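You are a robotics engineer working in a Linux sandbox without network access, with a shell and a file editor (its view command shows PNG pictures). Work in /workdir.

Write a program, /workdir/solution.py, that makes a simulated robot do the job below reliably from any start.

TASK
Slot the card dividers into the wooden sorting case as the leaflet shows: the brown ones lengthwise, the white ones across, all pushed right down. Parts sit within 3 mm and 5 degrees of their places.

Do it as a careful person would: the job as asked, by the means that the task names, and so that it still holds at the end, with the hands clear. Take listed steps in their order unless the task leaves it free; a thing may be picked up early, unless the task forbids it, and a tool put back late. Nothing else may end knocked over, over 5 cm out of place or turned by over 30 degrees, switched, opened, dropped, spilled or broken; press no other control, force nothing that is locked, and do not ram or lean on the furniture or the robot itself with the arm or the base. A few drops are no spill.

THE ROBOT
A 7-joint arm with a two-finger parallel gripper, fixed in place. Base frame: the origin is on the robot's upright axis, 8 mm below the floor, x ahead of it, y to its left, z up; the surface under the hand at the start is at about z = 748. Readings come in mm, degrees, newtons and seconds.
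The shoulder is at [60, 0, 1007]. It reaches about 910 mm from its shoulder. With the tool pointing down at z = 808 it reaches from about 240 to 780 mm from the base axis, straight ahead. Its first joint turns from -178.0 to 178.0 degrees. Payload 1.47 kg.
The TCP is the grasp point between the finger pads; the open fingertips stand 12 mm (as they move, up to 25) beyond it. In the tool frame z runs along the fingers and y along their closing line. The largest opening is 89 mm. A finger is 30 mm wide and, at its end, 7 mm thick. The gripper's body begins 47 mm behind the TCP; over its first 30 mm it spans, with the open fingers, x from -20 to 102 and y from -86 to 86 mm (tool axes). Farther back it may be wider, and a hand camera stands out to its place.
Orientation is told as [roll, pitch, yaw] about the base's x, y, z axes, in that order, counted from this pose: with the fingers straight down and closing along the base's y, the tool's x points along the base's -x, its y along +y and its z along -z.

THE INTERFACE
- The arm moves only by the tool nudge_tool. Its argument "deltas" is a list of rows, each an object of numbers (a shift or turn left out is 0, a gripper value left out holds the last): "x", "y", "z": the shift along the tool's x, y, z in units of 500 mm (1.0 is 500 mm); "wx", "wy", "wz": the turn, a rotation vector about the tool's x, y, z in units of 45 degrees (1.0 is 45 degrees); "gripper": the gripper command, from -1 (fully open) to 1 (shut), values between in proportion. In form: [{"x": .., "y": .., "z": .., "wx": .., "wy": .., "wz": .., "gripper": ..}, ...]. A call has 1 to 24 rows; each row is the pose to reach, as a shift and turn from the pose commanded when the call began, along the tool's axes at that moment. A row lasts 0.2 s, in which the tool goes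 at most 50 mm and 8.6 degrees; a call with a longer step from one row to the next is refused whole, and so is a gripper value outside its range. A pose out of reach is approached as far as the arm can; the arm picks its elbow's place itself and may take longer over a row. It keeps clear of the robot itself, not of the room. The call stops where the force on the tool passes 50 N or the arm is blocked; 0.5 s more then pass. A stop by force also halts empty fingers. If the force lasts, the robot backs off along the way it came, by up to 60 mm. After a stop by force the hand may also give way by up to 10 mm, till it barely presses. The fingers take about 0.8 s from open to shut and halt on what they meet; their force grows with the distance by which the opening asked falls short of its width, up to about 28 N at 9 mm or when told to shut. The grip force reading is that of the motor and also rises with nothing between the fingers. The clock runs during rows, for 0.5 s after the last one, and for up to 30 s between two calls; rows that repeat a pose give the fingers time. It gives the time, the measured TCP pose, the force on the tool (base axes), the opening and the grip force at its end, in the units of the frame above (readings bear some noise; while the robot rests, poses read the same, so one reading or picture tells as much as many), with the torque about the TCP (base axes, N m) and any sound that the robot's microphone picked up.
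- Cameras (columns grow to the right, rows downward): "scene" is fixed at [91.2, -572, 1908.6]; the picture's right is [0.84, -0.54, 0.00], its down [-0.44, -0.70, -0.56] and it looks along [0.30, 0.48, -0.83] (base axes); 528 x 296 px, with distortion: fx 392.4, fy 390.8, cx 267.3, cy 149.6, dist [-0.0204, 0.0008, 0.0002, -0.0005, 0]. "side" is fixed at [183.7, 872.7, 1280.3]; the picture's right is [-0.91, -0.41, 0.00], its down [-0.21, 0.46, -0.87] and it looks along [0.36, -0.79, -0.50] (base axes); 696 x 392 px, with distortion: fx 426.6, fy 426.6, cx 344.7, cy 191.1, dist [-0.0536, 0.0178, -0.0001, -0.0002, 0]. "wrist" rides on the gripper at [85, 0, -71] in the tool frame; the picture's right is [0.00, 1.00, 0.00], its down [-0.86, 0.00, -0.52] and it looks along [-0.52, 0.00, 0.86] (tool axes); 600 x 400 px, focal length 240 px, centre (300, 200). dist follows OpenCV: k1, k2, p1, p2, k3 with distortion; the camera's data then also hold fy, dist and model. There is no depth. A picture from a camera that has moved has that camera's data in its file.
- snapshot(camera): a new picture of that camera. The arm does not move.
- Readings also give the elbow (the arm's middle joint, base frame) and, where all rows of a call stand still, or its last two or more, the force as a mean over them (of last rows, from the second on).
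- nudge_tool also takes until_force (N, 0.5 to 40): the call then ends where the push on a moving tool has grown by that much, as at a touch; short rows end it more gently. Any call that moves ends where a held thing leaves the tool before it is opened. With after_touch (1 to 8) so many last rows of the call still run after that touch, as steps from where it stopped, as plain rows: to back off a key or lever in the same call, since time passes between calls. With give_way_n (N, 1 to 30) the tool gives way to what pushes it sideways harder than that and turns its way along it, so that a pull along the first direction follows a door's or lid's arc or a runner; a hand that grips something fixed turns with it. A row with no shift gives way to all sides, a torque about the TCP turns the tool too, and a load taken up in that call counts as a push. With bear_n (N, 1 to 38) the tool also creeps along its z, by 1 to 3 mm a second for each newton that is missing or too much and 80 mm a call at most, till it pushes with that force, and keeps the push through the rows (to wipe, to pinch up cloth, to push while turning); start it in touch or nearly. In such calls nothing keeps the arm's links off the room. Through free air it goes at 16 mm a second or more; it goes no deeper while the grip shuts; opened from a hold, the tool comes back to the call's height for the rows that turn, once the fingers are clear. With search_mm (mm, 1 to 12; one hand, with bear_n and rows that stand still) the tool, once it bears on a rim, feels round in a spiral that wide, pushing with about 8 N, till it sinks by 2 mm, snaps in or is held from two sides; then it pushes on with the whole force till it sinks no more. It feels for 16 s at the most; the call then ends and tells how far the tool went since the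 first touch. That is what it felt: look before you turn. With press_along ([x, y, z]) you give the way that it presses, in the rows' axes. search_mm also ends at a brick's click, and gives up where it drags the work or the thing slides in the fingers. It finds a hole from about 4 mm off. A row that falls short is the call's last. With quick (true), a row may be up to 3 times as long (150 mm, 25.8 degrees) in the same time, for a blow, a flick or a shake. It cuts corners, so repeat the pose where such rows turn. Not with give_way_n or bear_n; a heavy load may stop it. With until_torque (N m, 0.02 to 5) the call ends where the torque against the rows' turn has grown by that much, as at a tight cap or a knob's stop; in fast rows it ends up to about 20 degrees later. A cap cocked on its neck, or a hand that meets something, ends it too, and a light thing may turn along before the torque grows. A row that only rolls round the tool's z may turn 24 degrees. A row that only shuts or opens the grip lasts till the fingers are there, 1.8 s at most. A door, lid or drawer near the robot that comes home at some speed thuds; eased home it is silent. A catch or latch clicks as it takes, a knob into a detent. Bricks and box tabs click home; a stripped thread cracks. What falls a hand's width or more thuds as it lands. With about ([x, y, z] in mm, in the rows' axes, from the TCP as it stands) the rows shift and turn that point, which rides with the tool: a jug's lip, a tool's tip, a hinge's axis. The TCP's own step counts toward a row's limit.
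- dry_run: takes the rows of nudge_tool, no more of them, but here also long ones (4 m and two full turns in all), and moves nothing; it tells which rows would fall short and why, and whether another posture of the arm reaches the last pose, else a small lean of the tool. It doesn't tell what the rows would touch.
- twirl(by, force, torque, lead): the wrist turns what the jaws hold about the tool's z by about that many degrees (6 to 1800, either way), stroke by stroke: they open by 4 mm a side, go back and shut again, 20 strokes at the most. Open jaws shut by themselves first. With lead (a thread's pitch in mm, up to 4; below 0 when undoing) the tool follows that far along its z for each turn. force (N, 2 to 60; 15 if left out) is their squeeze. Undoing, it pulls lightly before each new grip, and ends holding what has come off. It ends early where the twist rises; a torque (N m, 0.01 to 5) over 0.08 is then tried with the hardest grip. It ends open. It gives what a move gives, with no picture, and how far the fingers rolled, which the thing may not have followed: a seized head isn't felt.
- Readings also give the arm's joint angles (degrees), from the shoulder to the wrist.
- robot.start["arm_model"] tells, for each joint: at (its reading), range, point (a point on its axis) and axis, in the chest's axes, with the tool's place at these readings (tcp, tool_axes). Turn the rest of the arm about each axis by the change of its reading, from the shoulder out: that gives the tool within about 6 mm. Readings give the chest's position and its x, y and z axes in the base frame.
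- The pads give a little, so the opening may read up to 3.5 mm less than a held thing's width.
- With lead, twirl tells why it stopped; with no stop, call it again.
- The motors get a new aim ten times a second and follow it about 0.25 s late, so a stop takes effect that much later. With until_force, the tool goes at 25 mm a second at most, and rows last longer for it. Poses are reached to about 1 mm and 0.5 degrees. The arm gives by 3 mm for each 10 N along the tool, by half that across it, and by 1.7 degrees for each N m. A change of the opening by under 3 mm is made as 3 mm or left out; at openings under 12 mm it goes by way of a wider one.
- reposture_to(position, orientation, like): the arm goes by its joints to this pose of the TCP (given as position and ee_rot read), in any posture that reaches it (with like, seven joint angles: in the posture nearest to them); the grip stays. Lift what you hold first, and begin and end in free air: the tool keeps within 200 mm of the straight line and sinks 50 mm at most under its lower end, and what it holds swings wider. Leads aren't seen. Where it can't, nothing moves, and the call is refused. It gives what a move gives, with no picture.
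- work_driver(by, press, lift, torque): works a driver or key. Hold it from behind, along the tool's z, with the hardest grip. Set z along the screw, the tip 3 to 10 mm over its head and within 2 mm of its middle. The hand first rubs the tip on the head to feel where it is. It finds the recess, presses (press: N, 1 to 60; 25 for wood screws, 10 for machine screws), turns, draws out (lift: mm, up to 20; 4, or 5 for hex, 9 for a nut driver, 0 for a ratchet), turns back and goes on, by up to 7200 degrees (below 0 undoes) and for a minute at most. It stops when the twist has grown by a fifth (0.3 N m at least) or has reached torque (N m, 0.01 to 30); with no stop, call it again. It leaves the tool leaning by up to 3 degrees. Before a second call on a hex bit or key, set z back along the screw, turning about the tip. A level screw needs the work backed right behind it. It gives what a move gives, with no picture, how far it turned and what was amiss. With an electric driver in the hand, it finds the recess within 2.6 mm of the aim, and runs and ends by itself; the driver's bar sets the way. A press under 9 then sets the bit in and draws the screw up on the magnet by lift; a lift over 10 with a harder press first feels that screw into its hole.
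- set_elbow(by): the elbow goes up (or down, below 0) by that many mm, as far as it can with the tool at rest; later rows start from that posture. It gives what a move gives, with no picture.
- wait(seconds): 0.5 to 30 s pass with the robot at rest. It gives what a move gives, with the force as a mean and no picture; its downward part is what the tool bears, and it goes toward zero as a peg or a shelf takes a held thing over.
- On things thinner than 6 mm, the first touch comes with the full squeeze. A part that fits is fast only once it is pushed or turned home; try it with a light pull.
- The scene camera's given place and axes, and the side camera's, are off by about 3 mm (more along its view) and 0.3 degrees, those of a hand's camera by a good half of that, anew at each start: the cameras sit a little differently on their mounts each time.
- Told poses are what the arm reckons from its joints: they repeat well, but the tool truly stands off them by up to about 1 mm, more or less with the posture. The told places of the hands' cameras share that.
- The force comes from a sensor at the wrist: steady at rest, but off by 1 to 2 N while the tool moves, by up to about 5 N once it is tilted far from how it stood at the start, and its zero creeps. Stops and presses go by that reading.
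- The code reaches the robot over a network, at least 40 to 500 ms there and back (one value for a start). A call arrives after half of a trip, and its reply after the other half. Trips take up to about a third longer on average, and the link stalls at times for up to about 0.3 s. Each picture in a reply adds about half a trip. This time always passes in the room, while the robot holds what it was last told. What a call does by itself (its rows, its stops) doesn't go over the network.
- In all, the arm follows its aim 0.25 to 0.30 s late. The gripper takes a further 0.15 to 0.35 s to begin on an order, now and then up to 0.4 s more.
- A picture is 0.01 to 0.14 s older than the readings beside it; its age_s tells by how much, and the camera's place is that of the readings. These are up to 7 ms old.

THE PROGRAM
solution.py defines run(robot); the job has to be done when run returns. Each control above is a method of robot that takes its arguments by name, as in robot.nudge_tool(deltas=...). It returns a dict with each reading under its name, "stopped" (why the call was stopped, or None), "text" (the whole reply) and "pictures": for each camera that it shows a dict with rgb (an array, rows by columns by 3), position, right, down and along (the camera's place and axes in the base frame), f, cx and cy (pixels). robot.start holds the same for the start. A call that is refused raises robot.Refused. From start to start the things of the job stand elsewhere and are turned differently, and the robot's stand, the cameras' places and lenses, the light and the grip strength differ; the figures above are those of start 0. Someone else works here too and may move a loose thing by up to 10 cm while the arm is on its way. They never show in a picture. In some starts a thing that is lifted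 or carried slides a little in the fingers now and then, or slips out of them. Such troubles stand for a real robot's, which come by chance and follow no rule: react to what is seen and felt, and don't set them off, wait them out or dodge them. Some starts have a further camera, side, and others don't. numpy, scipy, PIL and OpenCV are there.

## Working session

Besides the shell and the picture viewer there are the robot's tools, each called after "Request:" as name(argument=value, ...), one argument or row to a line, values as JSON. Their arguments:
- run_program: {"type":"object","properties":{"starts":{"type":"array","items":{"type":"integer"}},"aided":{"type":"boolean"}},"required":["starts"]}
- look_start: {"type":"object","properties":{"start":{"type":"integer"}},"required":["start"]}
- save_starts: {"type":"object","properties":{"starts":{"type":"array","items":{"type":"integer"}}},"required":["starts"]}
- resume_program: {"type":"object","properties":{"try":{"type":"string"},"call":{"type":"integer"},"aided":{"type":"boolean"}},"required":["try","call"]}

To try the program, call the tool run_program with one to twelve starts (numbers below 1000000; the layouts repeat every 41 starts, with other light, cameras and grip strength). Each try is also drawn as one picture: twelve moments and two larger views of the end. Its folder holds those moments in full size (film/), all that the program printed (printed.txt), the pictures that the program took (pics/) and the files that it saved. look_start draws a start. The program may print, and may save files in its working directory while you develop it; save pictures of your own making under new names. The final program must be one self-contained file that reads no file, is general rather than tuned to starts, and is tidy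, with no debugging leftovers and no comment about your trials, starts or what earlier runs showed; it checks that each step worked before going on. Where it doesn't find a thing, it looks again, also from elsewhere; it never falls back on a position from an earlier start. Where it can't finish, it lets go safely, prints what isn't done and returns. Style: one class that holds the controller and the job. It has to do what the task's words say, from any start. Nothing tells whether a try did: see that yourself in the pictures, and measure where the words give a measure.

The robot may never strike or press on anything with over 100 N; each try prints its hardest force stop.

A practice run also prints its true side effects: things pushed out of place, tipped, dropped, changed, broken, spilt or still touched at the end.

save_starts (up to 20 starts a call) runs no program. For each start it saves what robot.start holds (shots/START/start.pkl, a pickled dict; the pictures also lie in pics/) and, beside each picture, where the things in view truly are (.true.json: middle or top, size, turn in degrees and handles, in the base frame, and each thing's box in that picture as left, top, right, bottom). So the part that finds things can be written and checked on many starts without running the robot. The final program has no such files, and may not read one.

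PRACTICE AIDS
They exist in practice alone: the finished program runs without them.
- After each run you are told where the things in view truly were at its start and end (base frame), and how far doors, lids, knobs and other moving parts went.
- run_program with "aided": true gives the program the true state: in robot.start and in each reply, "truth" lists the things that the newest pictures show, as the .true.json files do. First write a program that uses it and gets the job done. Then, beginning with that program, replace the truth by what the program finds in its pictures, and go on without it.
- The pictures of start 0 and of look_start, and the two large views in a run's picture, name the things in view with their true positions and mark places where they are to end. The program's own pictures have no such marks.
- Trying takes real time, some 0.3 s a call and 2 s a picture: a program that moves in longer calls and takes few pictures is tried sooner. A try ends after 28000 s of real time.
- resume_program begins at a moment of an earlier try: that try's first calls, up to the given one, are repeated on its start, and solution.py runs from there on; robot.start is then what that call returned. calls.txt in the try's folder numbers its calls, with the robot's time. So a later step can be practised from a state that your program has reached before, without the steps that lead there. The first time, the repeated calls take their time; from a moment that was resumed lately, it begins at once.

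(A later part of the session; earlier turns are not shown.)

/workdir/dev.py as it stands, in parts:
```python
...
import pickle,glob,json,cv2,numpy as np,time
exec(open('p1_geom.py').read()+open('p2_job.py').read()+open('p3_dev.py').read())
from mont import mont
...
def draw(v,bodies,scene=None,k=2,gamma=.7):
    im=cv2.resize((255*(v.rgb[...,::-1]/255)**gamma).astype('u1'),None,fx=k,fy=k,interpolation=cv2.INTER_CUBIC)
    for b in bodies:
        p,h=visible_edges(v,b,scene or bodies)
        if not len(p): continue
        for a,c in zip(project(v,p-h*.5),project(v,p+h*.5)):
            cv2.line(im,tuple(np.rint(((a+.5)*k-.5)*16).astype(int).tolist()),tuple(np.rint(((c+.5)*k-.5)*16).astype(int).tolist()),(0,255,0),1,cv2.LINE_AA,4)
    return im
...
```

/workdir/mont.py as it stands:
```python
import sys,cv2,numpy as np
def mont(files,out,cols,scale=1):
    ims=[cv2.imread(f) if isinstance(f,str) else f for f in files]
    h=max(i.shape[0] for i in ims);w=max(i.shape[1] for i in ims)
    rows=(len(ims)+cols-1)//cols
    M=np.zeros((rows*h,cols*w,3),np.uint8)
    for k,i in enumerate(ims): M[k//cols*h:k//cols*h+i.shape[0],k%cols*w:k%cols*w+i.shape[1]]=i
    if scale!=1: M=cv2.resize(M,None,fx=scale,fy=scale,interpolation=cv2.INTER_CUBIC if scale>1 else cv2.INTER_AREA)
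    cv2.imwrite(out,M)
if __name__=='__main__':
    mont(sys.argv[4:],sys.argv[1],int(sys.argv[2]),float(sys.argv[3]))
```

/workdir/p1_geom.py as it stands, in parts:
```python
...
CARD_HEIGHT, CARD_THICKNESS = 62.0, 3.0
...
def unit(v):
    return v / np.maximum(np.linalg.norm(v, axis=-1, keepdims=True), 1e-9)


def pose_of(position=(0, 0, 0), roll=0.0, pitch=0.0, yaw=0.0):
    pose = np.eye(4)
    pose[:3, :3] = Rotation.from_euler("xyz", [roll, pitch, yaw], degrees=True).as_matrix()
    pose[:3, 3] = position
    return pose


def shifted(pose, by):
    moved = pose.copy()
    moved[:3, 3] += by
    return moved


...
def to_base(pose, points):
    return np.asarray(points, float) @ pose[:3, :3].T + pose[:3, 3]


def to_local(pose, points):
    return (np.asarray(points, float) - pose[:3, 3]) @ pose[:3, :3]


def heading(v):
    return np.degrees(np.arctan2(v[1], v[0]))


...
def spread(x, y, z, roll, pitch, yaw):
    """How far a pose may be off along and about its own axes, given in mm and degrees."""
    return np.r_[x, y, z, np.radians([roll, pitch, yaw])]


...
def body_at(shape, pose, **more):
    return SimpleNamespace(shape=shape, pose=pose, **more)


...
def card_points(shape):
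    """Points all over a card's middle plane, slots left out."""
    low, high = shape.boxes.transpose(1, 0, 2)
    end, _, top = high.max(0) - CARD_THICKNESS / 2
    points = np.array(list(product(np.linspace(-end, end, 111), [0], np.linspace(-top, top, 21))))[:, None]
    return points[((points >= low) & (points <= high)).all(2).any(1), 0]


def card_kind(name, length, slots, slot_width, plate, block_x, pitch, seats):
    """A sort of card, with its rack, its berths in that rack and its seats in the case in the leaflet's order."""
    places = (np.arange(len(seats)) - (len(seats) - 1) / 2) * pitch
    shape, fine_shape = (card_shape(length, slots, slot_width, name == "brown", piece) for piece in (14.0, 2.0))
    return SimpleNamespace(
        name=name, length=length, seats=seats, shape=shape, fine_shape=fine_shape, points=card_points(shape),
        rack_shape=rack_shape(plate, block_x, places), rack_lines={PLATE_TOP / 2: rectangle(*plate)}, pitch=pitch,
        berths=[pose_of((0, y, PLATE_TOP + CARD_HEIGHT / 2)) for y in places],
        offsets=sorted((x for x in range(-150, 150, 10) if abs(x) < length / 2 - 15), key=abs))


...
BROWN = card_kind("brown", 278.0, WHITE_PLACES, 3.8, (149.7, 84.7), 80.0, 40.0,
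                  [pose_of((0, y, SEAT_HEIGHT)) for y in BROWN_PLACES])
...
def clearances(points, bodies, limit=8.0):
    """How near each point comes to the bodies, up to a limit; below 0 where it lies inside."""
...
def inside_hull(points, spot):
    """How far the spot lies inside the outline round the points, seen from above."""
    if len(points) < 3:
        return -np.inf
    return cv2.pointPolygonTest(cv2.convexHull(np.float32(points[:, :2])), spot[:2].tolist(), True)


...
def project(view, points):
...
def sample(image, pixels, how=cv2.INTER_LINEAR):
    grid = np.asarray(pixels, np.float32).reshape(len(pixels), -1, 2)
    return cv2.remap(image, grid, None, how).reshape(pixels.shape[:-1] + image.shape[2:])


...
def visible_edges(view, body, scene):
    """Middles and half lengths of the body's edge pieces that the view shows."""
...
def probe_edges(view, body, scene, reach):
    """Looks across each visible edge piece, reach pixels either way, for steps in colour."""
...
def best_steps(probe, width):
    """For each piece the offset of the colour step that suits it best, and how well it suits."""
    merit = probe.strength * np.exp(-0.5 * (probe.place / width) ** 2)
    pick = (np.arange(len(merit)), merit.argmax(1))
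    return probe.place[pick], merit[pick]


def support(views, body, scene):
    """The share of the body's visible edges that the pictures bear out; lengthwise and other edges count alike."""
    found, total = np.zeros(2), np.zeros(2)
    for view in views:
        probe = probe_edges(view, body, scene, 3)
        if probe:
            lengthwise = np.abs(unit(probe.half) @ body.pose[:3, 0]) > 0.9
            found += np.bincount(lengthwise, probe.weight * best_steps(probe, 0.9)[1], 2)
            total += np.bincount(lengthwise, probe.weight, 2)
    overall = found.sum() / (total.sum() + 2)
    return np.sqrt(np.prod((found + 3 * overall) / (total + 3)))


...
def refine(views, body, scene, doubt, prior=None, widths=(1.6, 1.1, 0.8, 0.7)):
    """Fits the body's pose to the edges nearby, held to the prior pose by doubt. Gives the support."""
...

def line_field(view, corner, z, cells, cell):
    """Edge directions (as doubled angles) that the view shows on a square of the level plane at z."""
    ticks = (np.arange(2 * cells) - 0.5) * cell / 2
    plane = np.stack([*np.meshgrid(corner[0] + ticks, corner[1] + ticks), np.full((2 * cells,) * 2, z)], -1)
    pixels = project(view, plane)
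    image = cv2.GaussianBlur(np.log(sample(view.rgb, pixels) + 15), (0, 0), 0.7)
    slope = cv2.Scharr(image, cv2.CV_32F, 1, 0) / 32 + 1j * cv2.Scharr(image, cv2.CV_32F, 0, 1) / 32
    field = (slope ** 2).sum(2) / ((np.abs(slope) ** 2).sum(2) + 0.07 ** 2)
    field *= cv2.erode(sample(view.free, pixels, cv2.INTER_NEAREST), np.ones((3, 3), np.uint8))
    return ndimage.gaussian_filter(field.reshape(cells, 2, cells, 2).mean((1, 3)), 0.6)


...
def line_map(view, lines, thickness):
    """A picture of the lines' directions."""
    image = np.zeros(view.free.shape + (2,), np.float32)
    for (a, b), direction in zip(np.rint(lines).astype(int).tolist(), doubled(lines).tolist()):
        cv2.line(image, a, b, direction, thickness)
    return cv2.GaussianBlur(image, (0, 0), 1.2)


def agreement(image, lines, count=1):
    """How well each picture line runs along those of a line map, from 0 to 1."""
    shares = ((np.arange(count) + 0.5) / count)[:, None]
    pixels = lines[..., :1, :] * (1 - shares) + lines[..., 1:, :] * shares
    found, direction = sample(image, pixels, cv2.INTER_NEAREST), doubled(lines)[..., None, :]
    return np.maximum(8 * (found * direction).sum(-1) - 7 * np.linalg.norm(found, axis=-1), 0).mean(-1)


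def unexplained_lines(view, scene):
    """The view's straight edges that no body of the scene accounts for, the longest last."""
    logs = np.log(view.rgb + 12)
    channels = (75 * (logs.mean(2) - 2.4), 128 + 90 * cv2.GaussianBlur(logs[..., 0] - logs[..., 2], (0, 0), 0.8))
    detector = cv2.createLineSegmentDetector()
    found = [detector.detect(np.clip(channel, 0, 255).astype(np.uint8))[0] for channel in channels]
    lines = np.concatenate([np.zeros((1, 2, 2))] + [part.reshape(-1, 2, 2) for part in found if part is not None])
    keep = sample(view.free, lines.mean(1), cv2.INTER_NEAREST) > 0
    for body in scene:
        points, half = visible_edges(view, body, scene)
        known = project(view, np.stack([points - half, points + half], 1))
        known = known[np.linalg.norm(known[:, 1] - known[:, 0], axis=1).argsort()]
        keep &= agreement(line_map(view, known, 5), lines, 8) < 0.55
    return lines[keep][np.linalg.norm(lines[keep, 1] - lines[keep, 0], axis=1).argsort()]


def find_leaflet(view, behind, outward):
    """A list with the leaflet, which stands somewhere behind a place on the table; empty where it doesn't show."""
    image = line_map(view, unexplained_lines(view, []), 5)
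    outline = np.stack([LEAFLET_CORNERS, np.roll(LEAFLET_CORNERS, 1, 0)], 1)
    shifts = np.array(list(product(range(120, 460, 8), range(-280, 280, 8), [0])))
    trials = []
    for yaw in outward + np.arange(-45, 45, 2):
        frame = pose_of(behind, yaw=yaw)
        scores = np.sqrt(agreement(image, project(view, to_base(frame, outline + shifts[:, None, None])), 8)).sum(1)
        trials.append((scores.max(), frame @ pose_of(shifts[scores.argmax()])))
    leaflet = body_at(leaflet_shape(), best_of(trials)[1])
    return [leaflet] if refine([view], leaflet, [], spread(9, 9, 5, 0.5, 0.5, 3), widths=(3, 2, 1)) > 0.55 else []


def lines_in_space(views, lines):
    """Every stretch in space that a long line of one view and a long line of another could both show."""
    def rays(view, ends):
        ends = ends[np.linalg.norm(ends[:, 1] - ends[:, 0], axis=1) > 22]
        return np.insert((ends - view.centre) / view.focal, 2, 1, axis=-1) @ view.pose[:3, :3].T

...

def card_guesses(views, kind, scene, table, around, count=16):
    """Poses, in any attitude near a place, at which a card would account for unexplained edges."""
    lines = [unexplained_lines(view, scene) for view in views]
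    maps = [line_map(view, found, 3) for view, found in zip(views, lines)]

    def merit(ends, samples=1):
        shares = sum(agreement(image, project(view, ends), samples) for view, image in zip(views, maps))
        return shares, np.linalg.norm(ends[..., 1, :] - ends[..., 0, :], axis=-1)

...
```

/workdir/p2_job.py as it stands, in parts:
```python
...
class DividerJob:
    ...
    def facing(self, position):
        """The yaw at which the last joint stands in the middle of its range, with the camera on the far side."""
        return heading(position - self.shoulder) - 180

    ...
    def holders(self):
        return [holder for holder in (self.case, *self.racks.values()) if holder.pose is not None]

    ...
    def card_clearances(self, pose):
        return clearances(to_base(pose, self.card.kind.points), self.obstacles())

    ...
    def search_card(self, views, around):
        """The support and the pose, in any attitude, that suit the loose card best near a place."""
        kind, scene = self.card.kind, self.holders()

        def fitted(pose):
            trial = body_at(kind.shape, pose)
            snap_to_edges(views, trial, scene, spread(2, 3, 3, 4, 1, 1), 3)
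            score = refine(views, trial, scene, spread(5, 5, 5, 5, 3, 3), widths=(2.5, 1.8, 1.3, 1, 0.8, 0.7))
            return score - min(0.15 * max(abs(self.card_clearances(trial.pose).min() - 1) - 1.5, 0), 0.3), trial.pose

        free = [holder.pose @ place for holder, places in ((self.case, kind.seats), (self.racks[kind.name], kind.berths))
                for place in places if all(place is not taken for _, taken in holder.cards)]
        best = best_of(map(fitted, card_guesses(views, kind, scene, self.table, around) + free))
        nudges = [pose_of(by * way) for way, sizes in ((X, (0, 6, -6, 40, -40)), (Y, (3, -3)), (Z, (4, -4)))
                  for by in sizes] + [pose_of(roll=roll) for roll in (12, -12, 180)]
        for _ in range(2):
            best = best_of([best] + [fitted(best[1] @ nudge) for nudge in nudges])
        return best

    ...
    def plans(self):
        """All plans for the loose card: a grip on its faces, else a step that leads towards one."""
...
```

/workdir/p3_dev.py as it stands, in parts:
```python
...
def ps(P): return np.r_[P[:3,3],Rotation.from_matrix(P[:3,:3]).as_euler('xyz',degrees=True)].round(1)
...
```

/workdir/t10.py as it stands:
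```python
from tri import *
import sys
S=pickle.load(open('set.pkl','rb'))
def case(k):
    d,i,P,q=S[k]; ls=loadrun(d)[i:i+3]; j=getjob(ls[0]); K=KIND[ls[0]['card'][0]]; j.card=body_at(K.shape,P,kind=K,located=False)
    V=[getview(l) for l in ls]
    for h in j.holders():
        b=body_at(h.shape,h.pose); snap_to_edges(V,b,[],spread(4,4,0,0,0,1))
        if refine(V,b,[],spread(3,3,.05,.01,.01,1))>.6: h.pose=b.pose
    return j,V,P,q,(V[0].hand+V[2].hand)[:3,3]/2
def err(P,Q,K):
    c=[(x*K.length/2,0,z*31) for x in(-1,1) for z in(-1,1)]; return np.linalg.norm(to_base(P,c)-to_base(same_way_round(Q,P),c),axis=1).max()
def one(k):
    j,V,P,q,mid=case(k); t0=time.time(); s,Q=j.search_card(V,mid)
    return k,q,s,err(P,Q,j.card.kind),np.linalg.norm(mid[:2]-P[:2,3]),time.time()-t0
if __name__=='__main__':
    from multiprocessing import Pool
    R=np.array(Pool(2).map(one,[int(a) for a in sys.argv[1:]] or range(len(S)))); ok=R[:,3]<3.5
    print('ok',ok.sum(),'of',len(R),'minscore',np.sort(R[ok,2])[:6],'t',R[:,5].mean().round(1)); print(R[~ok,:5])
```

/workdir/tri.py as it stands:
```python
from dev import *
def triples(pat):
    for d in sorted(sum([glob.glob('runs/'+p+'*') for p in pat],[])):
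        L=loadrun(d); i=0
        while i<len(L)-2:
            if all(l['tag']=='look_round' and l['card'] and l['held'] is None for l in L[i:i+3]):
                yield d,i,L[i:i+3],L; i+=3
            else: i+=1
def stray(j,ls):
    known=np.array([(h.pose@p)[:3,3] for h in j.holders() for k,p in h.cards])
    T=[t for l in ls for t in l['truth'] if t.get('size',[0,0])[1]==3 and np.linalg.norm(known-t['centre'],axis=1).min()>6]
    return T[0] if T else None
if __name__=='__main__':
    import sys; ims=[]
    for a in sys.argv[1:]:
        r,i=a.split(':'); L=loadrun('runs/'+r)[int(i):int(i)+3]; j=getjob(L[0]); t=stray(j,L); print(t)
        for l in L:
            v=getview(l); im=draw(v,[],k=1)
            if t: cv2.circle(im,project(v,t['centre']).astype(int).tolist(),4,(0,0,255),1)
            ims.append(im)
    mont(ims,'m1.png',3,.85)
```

```bash
cd /workdir && python3 - <<'E'
s=open('p1_geom.py').read()
a=s.index("def unexplained_lines"); b=s.index("def find_leaflet")
s=s[:a]+'''def straight_lines(view):
    """The view's straight edges, the longest last."""
    logs = np.log(view.rgb + 12)
    channels = (75 * (logs.mean(2) - 2.4), 128 + 90 * cv2.GaussianBlur(logs[..., 0] - logs[..., 2], (0, 0), 0.8))
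    detector = cv2.createLineSegmentDetector()
    found = [detector.detect(np.clip(channel, 0, 255).astype(np.uint8))[0] for channel in channels]
    lines = np.concatenate([np.zeros((1, 2, 2))] + [part.reshape(-1, 2, 2) for part in found if part is not None])
    lines = lines[sample(view.free, lines.mean(1), cv2.INTER_NEAREST) > 0]
    return lines[length_of(lines).argsort()]


def unexplained_map(view, scene):
    """A line map of all the view's edges, with those that the scene accounts for made faint."""
    field = -edge_field(view.rgb, 0.03) * view.free
    image = cv2.GaussianBlur(np.dstack([field.real, field.imag]), (0, 0), 0.8)
    points, half = map(np.concatenate, zip(*(visible_edges(view, body, scene) for body in scene)))
    known = project(view, np.stack([points - half, points + half], 1))
    known = line_map(view, known[length_of(known).argsort()], 4)
    return image * (1 - 0.7 * np.clip((known * unit(image)).sum(2, keepdims=True), 0, 1) ** 4)


'''+s[b:]
s=s.replace("unexplained_lines(view, [])","straight_lines(view)")
s=s.replace("ends = ends[np.linalg.norm(ends[:, 1] - ends[:, 0], axis=1) > 22]","ends = ends[length_of(ends) > 22]")
s=s.replace('''def pose_of(''','''def length_of(lines):
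    return np.linalg.norm(lines[..., 1, :] - lines[..., 0, :], axis=-1)


def pose_of(''',1)
s=s.replace('''def line_field(view''','''def edge_field(rgb, faint):
    """The ways in which a picture's colours step, as complex numbers of doubled angle and of size up to 1."""
    image = cv2.GaussianBlur(np.log(rgb + 15), (0, 0), 0.7)
    slope = cv2.Scharr(image, cv2.CV_32F, 1, 0) / 32 + 1j * cv2.Scharr(image, cv2.CV_32F, 0, 1) / 32
    return (slope ** 2).sum(2) / ((np.abs(slope) ** 2).sum(2) + faint ** 2)


def line_field(view''')
s=s.replace('''    image = cv2.GaussianBlur(np.log(sample(view.rgb, pixels) + 15), (0, 0), 0.7)
    slope = cv2.Scharr(image, cv2.CV_32F, 1, 0) / 32 + 1j * cv2.Scharr(image, cv2.CV_32F, 0, 1) / 32
    field = (slope ** 2).sum(2) / ((np.abs(slope) ** 2).sum(2) + 0.07 ** 2)
''','''    field = edge_field(sample(view.rgb, pixels), 0.07)
''')
s=s.replace("name=name, length=length, seats=seats,","name=name, length=length, slots=slots, seats=seats,").replace(" points=card_points(shape),\n        rack_shape","\n        points=card_points(shape), rack_shape").replace(", pitch=pitch,\n        berths",",\n        pitch=pitch, berths")
s=s[:s.index("def card_guesses")]+'''def card_on_edge(kind, edge, table, merit):
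    """The score and pose of the card that suits the pictures best among all with this stretch on a long edge."""
    along, half = unit(edge[1] - edge[0]), round(kind.length / 4)
    frame = pose_of(edge.mean(0), pitch=-np.degrees(np.arcsin(along[2])), yaw=heading(along))
    planes = np.array([frame @ pose_of(roll=roll) for roll in range(0, 360, 5)])
    planes = planes[edge[:, 2].min() + CARD_HEIGHT * planes[:, 2, 2] > table - 5]
    reach = 2 * half - int(length_of(edge) / 4) + 4
    spots = edge.mean(0) + 2 * np.arange(-reach, reach + 1)[:, None] * along
    near, middle, far = (spots + z * planes[:, None, :3, 2] for z in (0, CARD_HEIGHT / 2, CARD_HEIGHT))
    sides = sum(merit(np.stack([row, row + along], -2), 1) for row in (near[:1], far))
    halves = [merit(np.stack([middle, row], -2), 4) for row in (near, far)]
    centres = np.arange(half, len(spots) - half)
    walls = np.add.outer(kind.slots, (-2, 2)).ravel().astype(int) // 2
    ends = sum(halves)[:, centres[:, None] + (-half, half)].sum(2)
    scores = np.array([ends + row[:, centres[:, None] + walls].sum(2) for row in halves])
    scores *= ndimage.uniform_filter1d(sides, 2 * half)[:, centres]
    slots_far, plane, centre = np.unravel_index(scores.argmax(), scores.shape)
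    pose = planes[plane] @ pose_of(roll=0 if slots_far == (kind is BROWN) else 180)
    pose[:3, 3] = middle[plane, centres[centre]]
    return scores.max(), pose


def card_guesses(views, kind, scene, table, count=40):
    """Poses, in any attitude on or near the bodies of the scene, at which a card would explain further edges."""
    maps = [unexplained_map(view, scene) for view in views]

    def merit(lines, samples):
        return sum(agreement(image, project(view, lines), samples) for view, image in zip(views, maps))

    edges = lines_in_space(views, [straight_lines(view) for view in views])
    edges = edges[(np.abs(edges[..., 2] - table - 65) < 69).all(1) & (length_of(edges) < kind.length + 10)
                  & (np.abs(edges[:, 1, 2] - edges[:, 0, 2]) < 0.6 * length_of(edges))]
    edges = edges[clearances(edges.mean(1), scene, 120.0) < 120]
    if len(edges):
        edges = edges[np.argsort(-merit(edges, 12) ** 4 * length_of(edges))]
    guesses = []
    while len(edges) and len(guesses) < count:
        guesses.append(card_on_edge(kind, edges[0], table, merit))
        a, b = edges[0]
        edges = edges[np.linalg.norm(np.cross(edges - a, unit(b - a)), axis=2).max(1) > 5]
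    return [pose for _, pose in sorted(guesses, key=lambda guess: -guess[0])[:6]]
'''
open('p1_geom.py','w').write(s)
s=open('p2_job.py').read()
s=s.replace("scene, self.table, around) + free","scene, self.table) + free")
open('p2_job.py','w').write(s)
E
python3 t10.py
```

```text
multiprocessing.pool.RemoteTraceback: 
"""
Traceback (most recent call last):
  File "/workdir/t10.py", line 14, in one
    j,V,P,q,mid=case(k); t0=time.time(); s,Q=j.search_card(V,mid)
                                             ~~~~~~~~~~~~~^^^^^^^
  File "<string>", line 919, in search_card
  File "<string>", line 632, in card_guesses
  File "<string>", line 625, in merit
  File "<string>", line 625, in <genexpr>
  File "<string>", line 543, in agreement
  File "<string>", line 315, in sample
cv2.error: OpenCV(4.12.0) /io/opencv/modules/imgproc/src/imgwarp.cpp:1713: error: (-215:Assertion failed) dst.cols < SHRT_MAX && dst.rows < SHRT_MAX && src.cols < SHRT_MAX && src.rows < SHRT_MAX in function 'remap'

"""

The above exception was the direct cause of the following exception:

Traceback (most recent call last):
  File "/workdir/t10.py", line 18, in <module>
    R=np.array(Pool(2).map(one,[int(a) for a in sys.argv[1:]] or range(len(S)))); ok=R[:,3]<3.5
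               ~~~~~~~~~~~^^^^^^^^^^^^^^^^^^^^^^^^^^^^^^^^^^^^^^^^^^^^^^^^^^^^^
cv2.error: OpenCV(4.12.0) /io/opencv/modules/imgproc/src/imgwarp.cpp:1713: error: (-215:Assertion failed) dst.cols < SHRT_MAX && dst.rows < SHRT_MAX && src.cols < SHRT_MAX && src.rows < SHRT_MAX in function 'remap'
```

```bash
cd /workdir && python3 - <<'E'
s=open('p1_geom.py').read()
s=s.replace('''    grid = np.asarray(pixels, np.float32).reshape(len(pixels), -1, 2)
    return cv2.remap(image, grid, None, how).reshape(pixels.shape[:-1] + image.shape[2:])
''','''    """The image's values at any array of pixels; 0 outside it."""
    count = pixels.size // 2
    grid = np.zeros((count // 512 + 1, 512, 2), np.float32)
    grid.reshape(-1, 2)[:count] = pixels.reshape(-1, 2)
    values = cv2.remap(image, grid, None, how).reshape(-1, *image.shape[2:])
    return values[:count].reshape(pixels.shape[:-1] + image.shape[2:])
''')
s=s.replace('''    if len(edges):
        edges = edges[np.argsort(-merit''','''    edges = edges[np.argsort(-merit''')
open('p1_geom.py','w').write(s)
E
python3 t10.py 2>&1 | tail -22
```

```text
ok 40 of 59 minscore [0.66 0.68 0.69 0.71 0.71 0.73] t 2.9
[[  0.     0.68   0.53 395.97  63.77]
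 [  2.     0.89   0.73 280.11  78.37]
 [ 15.     0.7    0.52 356.03  49.63]
 [ 16.     0.68   0.66 348.23 200.77]
 [ 23.     0.79   0.62 394.53  85.93]
 [ 24.     0.8    0.64 345.78 204.64]
 [ 27.     0.85   0.67 473.94 214.99]
 [ 28.     0.8    0.61 350.01 151.61]
 [ 37.     0.74   0.56 366.28 130.54]
 [ 38.     0.76   0.61 426.46 270.95]
 [ 41.     0.83   0.59 297.02 192.9 ]
 [ 42.     0.88   0.56 436.5  278.49]
 [ 43.     0.94   0.52 428.92 339.42]
 [ 52.     0.82   0.63 363.21 257.93]
 [ 53.     0.81   0.59 422.17 144.3 ]
 [ 54.     0.82   0.52 264.   292.67]
 [ 55.     0.77   0.56 364.24 182.67]
 [ 56.     0.82   0.58 401.07 165.16]
 [ 57.     0.82   0.46 338.94 300.96]]
```

```bash
cd /workdir && cat > t7.py <<'E'
from t10 import *
def ft(views,body,scene):
    found, total = np.zeros(2), np.zeros(2)
    for view in views:
        probe = probe_edges(view, body, scene, 3)
        if probe:
            lengthwise = np.abs(unit(probe.half) @ body.pose[:3, 0]) > 0.9
            found += np.bincount(lengthwise, probe.weight * best_steps(probe, 0.9)[1], 2); total += np.bincount(lengthwise, probe.weight, 2)
    return np.r_[found,total].round().astype(int)
def one(k):
    j,V,P,q,around=case(k); K=j.card.kind; s,Q=j.search_card(V,around); G=card_guesses(V,K,j.holders(),j.table)
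    cv2.imwrite(f'/tmp/c{k}.png',np.hstack([draw(v,[body_at(K.shape,Q)],j.holders(),k=1) for v in V]))
    return f'{k} true {ft(V,body_at(K.shape,P),j.holders())} false {ft(V,body_at(K.shape,Q),j.holders())} {ps(shifted(Q,-j.table*Z))[2:5]} {[int(err(P,g,K)) for g in G]}'
from multiprocessing import Pool
print(*Pool(2).map(one,[0,2,15,16,23,24,27,37,41,53,56]),sep='\n')
mont([f'/tmp/c{k}.png' for k in (0,2,15)],'m1.png',1,.7)
E
python3 t7.py
```

```text
0 true [ 77  66 120  90] false [ 24  78  43 156] [ 24.3 139.4  -0.3] [384, 391, 374, 384, 376, 368]
2 true [ 54 109  64 116] false [26 53 33 77] [ 20.3 -46.   -0.2] [277, 22, 29, 25, 191, 358]
15 true [122 111 162 170] false [ 27  78  50 159] [ 25.  140.    0.3] [352, 358, 353, 342, 345, 342]
16 true [39  9 48 17] false [ 26  88  36 144] [ 24.6 137.5  -0.3] [380, 378, 426, 433, 351, 347]
23 true [80 55 94 76] false [ 22  78  33 132] [ 23.6 142.6   0.1] [317, 308, 390, 399, 302, 297]
24 true [33 20 39 26] false [ 44  79  72 117] [ 29.9 176.2  -0.1] [425, 401, 343, 390, 343, 572]
27 true [23  3 26  3] false [ 25  84  35 135] [ 25.2 142.7   0.1] [439, 433, 491, 461, 470, 462]
37 true [ 92 109 117 157] false [ 30  89  52 164] [ 24.4 140.3  -0.1] [363, 362, 358, 343, 447, 351]
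41 true [48 70 57 85] false [33 44 60 71] [30.3 -4.  -0.3] [350, 349, 341, 443, 295, 21]
53 true [64 64 72 86] false [ 20  63  31 115] [ 23.3 -38.6  -0.4] [391, 365, 366, 417, 401, 409]
56 true [60 65 68 86] false [ 21  57  34 104] [ 24.5 -38.8  -0.5] [347, 349, 379, 444, 432, 424]
```

View /workdir/m1.png

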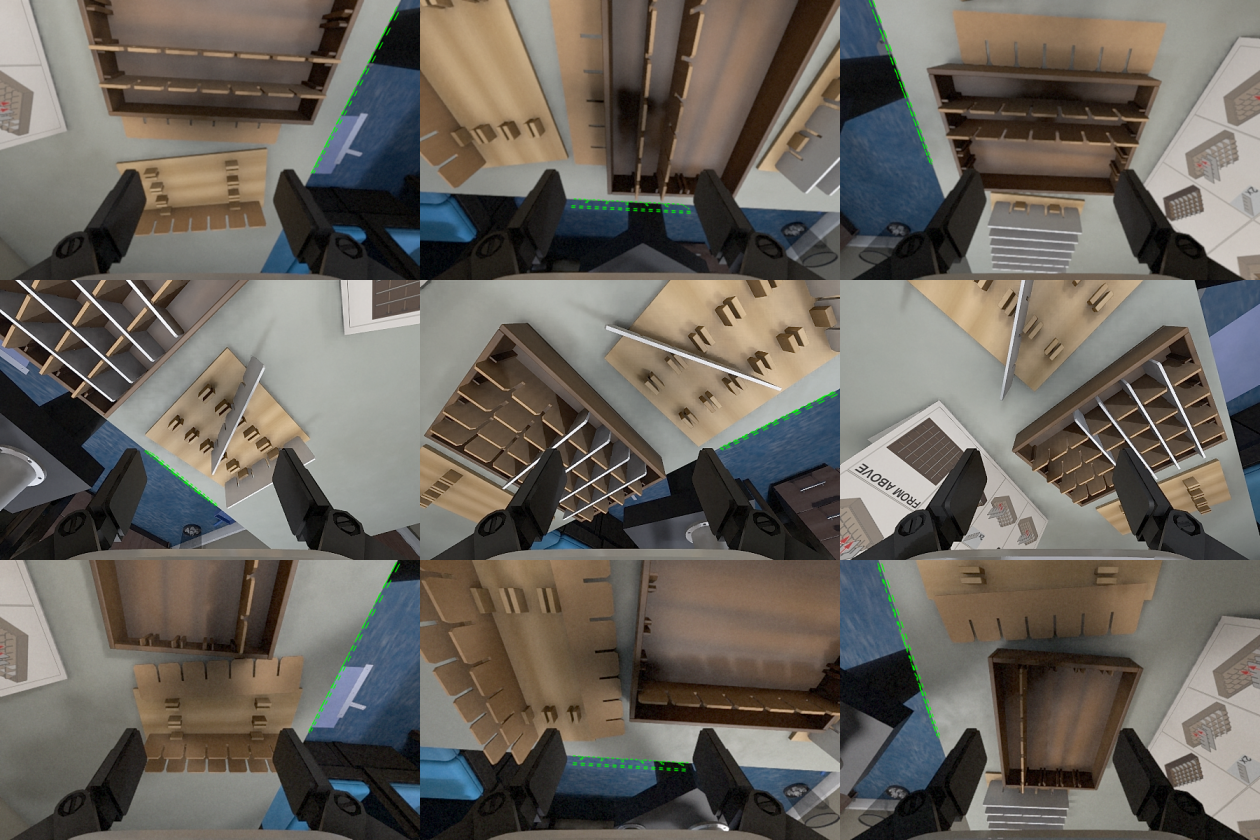

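```bash
cd /workdir && python3 - <<'E'
s=open('p1_geom.py').read()
s=s.replace('''def card_on_edge(kind, edge, table, merit):
    """The score and pose of the card that suits the pictures best among all with this stretch on a long edge."""
''','''def face_shown(view, pose):
    """From 0 where a card at this pose is seen edge-on, like any mere line, to 1 where its face shows well."""
    sight = unit(view.pose[:3, 3] - pose[..., :3, 3])
    return np.clip(6 * np.abs((sight * pose[..., :3, 1]).sum(-1)) - 0.4, 0, 1)


def card_on_edge(views, maps, kind, edge, table):
    """The score and pose of the card that suits the line maps best among all with this stretch on a long edge."""
    def merit(lines, count):
        return sum(face_shown(view, planes)[:, None] * agreement(image, project(view, lines), count)
                   for view, image in zip(views, maps))

''')
s=s.replace('''for view in views]

    def merit(lines, samples):
        return sum(agreement(image, project(view, lines), samples) for view, image in zip(views, maps))

''','''for view in views]
''')
s=s.replace('''    edges = edges[np.argsort(-merit(edges, 12) ** 4''','''    shares = sum(agreement(image, project(view, edges), 12) for view, image in zip(views, maps))
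    edges = edges[np.argsort(-shares ** 4''')
s=s.replace("card_on_edge(kind, edges[0], table, merit)","card_on_edge(views, maps, kind, edges[0], table)")
s=s.replace('''def support(views, body, scene):
    """The share of the body's visible edges that the pictures bear out; lengthwise and other edges count alike."""
''','''def support(views, body, scene, worth=lambda view, pose: 1.0):
    """The share of the body's visible edges that the pictures bear out; lengthwise and other edges count alike."""
''').replace('''            found += np.bincount(lengthwise, probe.weight * best_steps(probe, 0.9)[1], 2)
            total += np.bincount(lengthwise, probe.weight, 2)''','''            weight = probe.weight * worth(view, body.pose)
            found += np.bincount(lengthwise, weight * best_steps(probe, 0.9)[1], 2)
            total += np.bincount(lengthwise, weight, 2)''')
open('p1_geom.py','w').write(s)
s=open('p2_job.py').read()
s=s.replace('''            score = refine(views, trial, scene, spread(5, 5, 5, 5, 3, 3), widths=(2.5, 1.8, 1.3, 1, 0.8, 0.7))
            return score - min(0.15 * max(abs(self.card_clearances(trial.pose).min() - 1) - 1.5, 0), 0.3), trial.pose
''','''            refine(views, trial, scene, spread(5, 5, 5, 5, 3, 3), widths=(2.5, 1.8, 1.3, 1, 0.8, 0.7))
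            sunk_or_afloat = np.clip(abs(self.card_clearances(trial.pose).min() - 1.5) - 1.5, 0, 2)
            return support(views, trial, scene, face_shown) - 0.12 * sunk_or_afloat, trial.pose
''')
open('p2_job.py','w').write(s)
E
python3 t10.py 2>&1 | tail -22
```

```text
ok 42 of 59 minscore [0.61 0.68 0.68 0.69 0.7  0.71] t 3.1
[[  2.     0.89   0.43 249.19  78.37]
 [ 11.     0.82   0.3   39.46   0.98]
 [ 16.     0.68   0.63 372.86 200.77]
 [ 23.     0.79   0.34  86.62  85.93]
 [ 24.     0.8    0.32 103.72 204.64]
 [ 27.     0.85   0.35 461.38 214.99]
 [ 28.     0.8    0.3  456.97 151.61]
 [ 29.     0.76   0.59   6.67 157.51]
 [ 38.     0.76   0.62 416.85 270.95]
 [ 40.     0.74   0.25 386.88  75.93]
 [ 41.     0.83   0.69   5.91 192.9 ]
 [ 42.     0.88   0.39 353.44 278.49]
 [ 43.     0.94   0.35 510.48 339.42]
 [ 52.     0.82   0.67 400.36 257.93]
 [ 54.     0.82   0.52 360.04 292.67]
 [ 56.     0.82   0.8  358.   165.16]
 [ 57.     0.82   0.55 374.65 300.96]]
```

```bash
cd /workdir && sed -i 's/\[0,2,15,16,23,24,27,37,41,53,56\]/[2,11,16,23,38,40,52,54,56,57]/; s/(0,2,15)/(11,23,56)/' t7.py && python3 t7.py
```

```text
2 true [ 54 109  64 116] false [ 19  97  46 120] [ 52.7 -88.5   0.1] [258, 260, 250, 250, 247, 252]
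11 true [109 154 139 179] false [ 73 109 127 180] [44.  -0.8  0.9] [250, 93, 249, 282, 259, 91]
16 true [39  9 48 17] false [ 86 164 117 182] [37.3  0.2 -0.1] [386, 375, 390, 401, 536, 363]
23 true [80 55 94 76] false [ 48  94 127 138] [47.8 99.1  0.1] [457, 386, 445, 105, 84, 88]
38 true [62 65 77 91] false [ 96 150 132 182] [37.1  0.1  0.1] [433, 432, 396, 416, 424, 510]
40 true [ 48 104  69 132] false [ 33  71 124 136] [ 3.5 82.3  0.3] [389, 103, 385, 90, 100, 365]
52 true [25 31 27 42] false [ 66  93  86 105] [38.6 -0.1 -0. ] [402, 397, 397, 444, 361, 403]
54 true [49 57 59 70] false [37 31 75 56] [ 31.2 151.7   0.1] [137, 127, 134, 140, 60, 377]
56 true [60 65 68 86] false [23  6 30  7] [43.6  1.1 -1.5] [429, 453, 425, 424, 351, 266]
57 true [48 54 57 67] false [50 24 80 51] [  58.  -149.7    0.1] [142, 128, 369, 145, 378, 380]
```

View /workdir/m1.png

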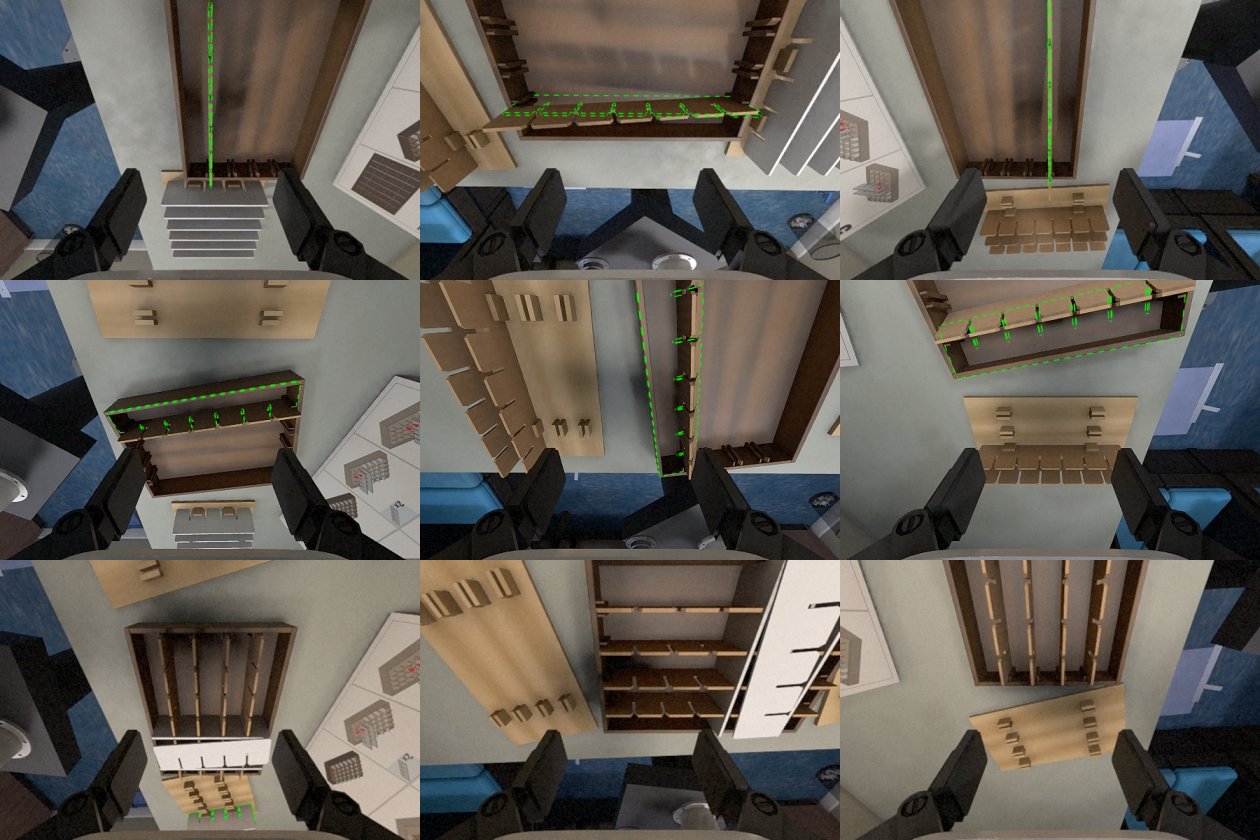

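```bash
cd /workdir && cat > t7.py <<'E'
from t10 import *
import dev
def one(k):
    j,V,P,q,around=case(k); K=j.card.kind; rec=[]; f=dev.card_on_edge
    def g(views,maps,kind,edge,table):
        r=f(views,maps,kind,edge,table); loc=to_local(P,edge); rec.append((r[0],err(P,r[1],K),np.hypot(loc[:,1],np.abs(loc[:,2])-31).max(),length_of(edge))); g.maps=maps; return r
    dev.card_on_edge=g; card_guesses(V,K,j.holders(),j.table,80); dev.card_on_edge=f; rec=np.array(rec)
    T=[f(V,g.maps,K,to_base(P,[(-80,0,z),(80,0,z)]),j.table) for z in(31,-31)]
    return f'{k} top{np.sort(rec[:,0])[::-1][[0,5,10]]} ideal {np.array([(s,err(P,Q,K)) for s,Q in T]).ravel()} '+' '.join(f'#{i}{r.round(1)}' for i,r in enumerate(rec) if r[2]<7)
from multiprocessing import Pool
print(*Pool(2).map(one,[2,23,24,29,40,41,56,57]),sep='\n')
E
python3 t7.py
```

```text
2 top[20.64 13.87 11.43] ideal [6.66 0.66 5.76 0.66] #0[  9.3   2.2   1.8 125.8] #1[  5.5  45.    4.8 125.2] #59[  4.9   7.1   7.  186.4]
23 top[8.85 7.76 6.35] ideal [6.14 1.11 2.88 1.11] #40[ 5.4  4.   1.5 65.5] #47[ 4.8 73.4  5.6 29.3] #52[  3.7   9.3   4.1 117.8]
24 top[11.24  7.12  6.73] ideal [ 4.14 92.11  2.13 62.8 ] #60[ 5.  89.3  2.5 32. ]
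29 top[11.51  8.07  7.28] ideal [ 7.99  2.28  5.34 80.92] #0[  8.   81.    1.5 162.3] #1[  6.9  87.9   6.1 170.2] #3[  8.3   6.7   6.6 158.2] #71[ 7.3  5.9  5.2 28.9] #74[  7.2  10.4   6.3 114.3]
40 top[16.14 11.51 10.19] ideal [ 9.32 96.83  6.36  1.28] #3[ 11.8  90.9   3.2 194.7] #7[  9.9  84.9   3.4 188.7]
41 top[13.56  7.67  6.6 ] ideal [9.6  1.38 9.95 1.38] #5[ 13.6   2.5   1.9 155. ]
56 top[9.   7.36 6.69] ideal [22.77  0.1  23.2   0.1 ] 
57 top[11.05  6.45  5.05] ideal [10.48  0.36  9.44  0.36] 
```

```bash
cd /workdir && python3 - <<'E'
s=open('p1_geom.py').read()
s=s.replace('''    halves = [merit(np.stack([middle, row], -2), 4) for row in (near, far)]
''','''    halves = np.array([merit(np.stack([middle, row], -2), 4) for row in (near, far)])
    halves -= ndimage.uniform_filter1d(halves, 20)
''')
s=s.replace("table, count=40)","table, count=60)").replace("-guess[0])[:6]]","-guess[0])[:10]]")
open('p1_geom.py','w').write(s)
s=open('p2_job.py').read()
s=s.replace('''            sunk_or_afloat = np.clip(abs(self.card_clearances(trial.pose).min() - 1.5) - 1.5, 0, 2)
            return support(views, trial, scene, face_shown) - 0.12 * sunk_or_afloat, trial.pose
''','''            room = self.card_clearances(trial.pose)
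            sunk_or_afloat = 0.12 * np.clip(abs(room.min() - 1.5) - 1.5, 0, 2) + 2 * np.mean(room < -0.3)
            return support(views, trial, scene, lambda *seen: face_shown(*seen) / 4) - sunk_or_afloat, trial.pose
''').replace("(0, 6, -6, 40, -40)","(0, 6, -6, 40, -40, 80, -80)")
open('p2_job.py','w').write(s)
E
python3 t10.py 2>&1 | tail -22
```

```text
ok 44 of 59 minscore [0.68 0.68 0.69 0.7  0.71 0.71] t 4.0
[[ 11.     0.82   0.3   39.46   0.98]
 [ 16.     0.68   0.44 495.15 200.77]
 [ 24.     0.8    0.41  87.22 204.64]
 [ 27.     0.85   0.38 528.78 214.99]
 [ 28.     0.8    0.32  80.04 151.61]
 [ 29.     0.76   0.61   4.32 157.51]
 [ 38.     0.76   0.35 589.74 270.95]
 [ 41.     0.83   0.68   5.91 192.9 ]
 [ 42.     0.88   0.35 353.44 278.49]
 [ 43.     0.94   0.2   97.31 339.42]
 [ 52.     0.82   0.49 179.17 257.93]
 [ 53.     0.81   0.57  19.46 144.3 ]
 [ 54.     0.82   0.43 143.96 292.67]
 [ 56.     0.82   0.74 358.   165.16]
 [ 57.     0.82   0.42 135.36 300.96]]
```

```bash
cd /workdir && cat > t7.py <<'E'
from t10 import *
k=[i for i,s in enumerate(S) if '26' in s[0]][-1]; j,V,P,q,around=case(k); j.card.seat=BROWN.seats[1]
mont([draw(v,[j.card],j.holders(),k=1) for v in V],'m1.png',3,.7)
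print(ps(np.linalg.inv(j.case.pose)@P), j.card_clearances(P).min())
for d in (-100,-60,-30,-15,15,30,60,100):
    A=P@pose_of(d*X); c=j.card_clearances(A); print(d,c.min().round(1),round(inside_hull(to_base(A,BROWN.points)[c<3.5],A[:3,3]),1),end=' | ')
for p in islice(j.plans(),10): print(p.action.__name__,p.gap,ps(p.way[-1]),round(j.facing(p.way[0][:3,3])))
E
python3 t7.py
```

```text
[165.1  -2.8  26.4  34.9  -0.2 -90. ] 1.903485489786675
-100 1.9 16.9 | -60 1.9 16.9 | -30 1.9 16.9 | -15 1.9 16.9 | 15 1.9 16.9 | 30 1.9 16.9 | 60 1.9 16.9 | 100 -11.0 16.9 | slide 0 [164.4 482.2 784.7   0.    0.  131.4] -102
slide 0 [164.4 482.2 784.7   0.    0.  131.4] -102
slide 0 [164.4 482.2 784.7   0.    0.  131.4] -102
slide 0 [164.4 482.2 784.7   0.    0.  131.4] -102
slide 0 [164.4 482.2 784.7   0.    0.  131.4] -102
slide 0 [164.4 482.2 784.7   0.    0.  131.4] -102
slide 0 [164.4 482.2 784.7   0.    0.  131.4] -102
slide 0 [164.4 482.2 784.7   0.    0.  131.4] -102
slide 0 [164.4 482.2 784.7   0.    0.  131.4] -102
slide 0 [164.4 482.2 784.7   0.    0.  131.4] -102
```

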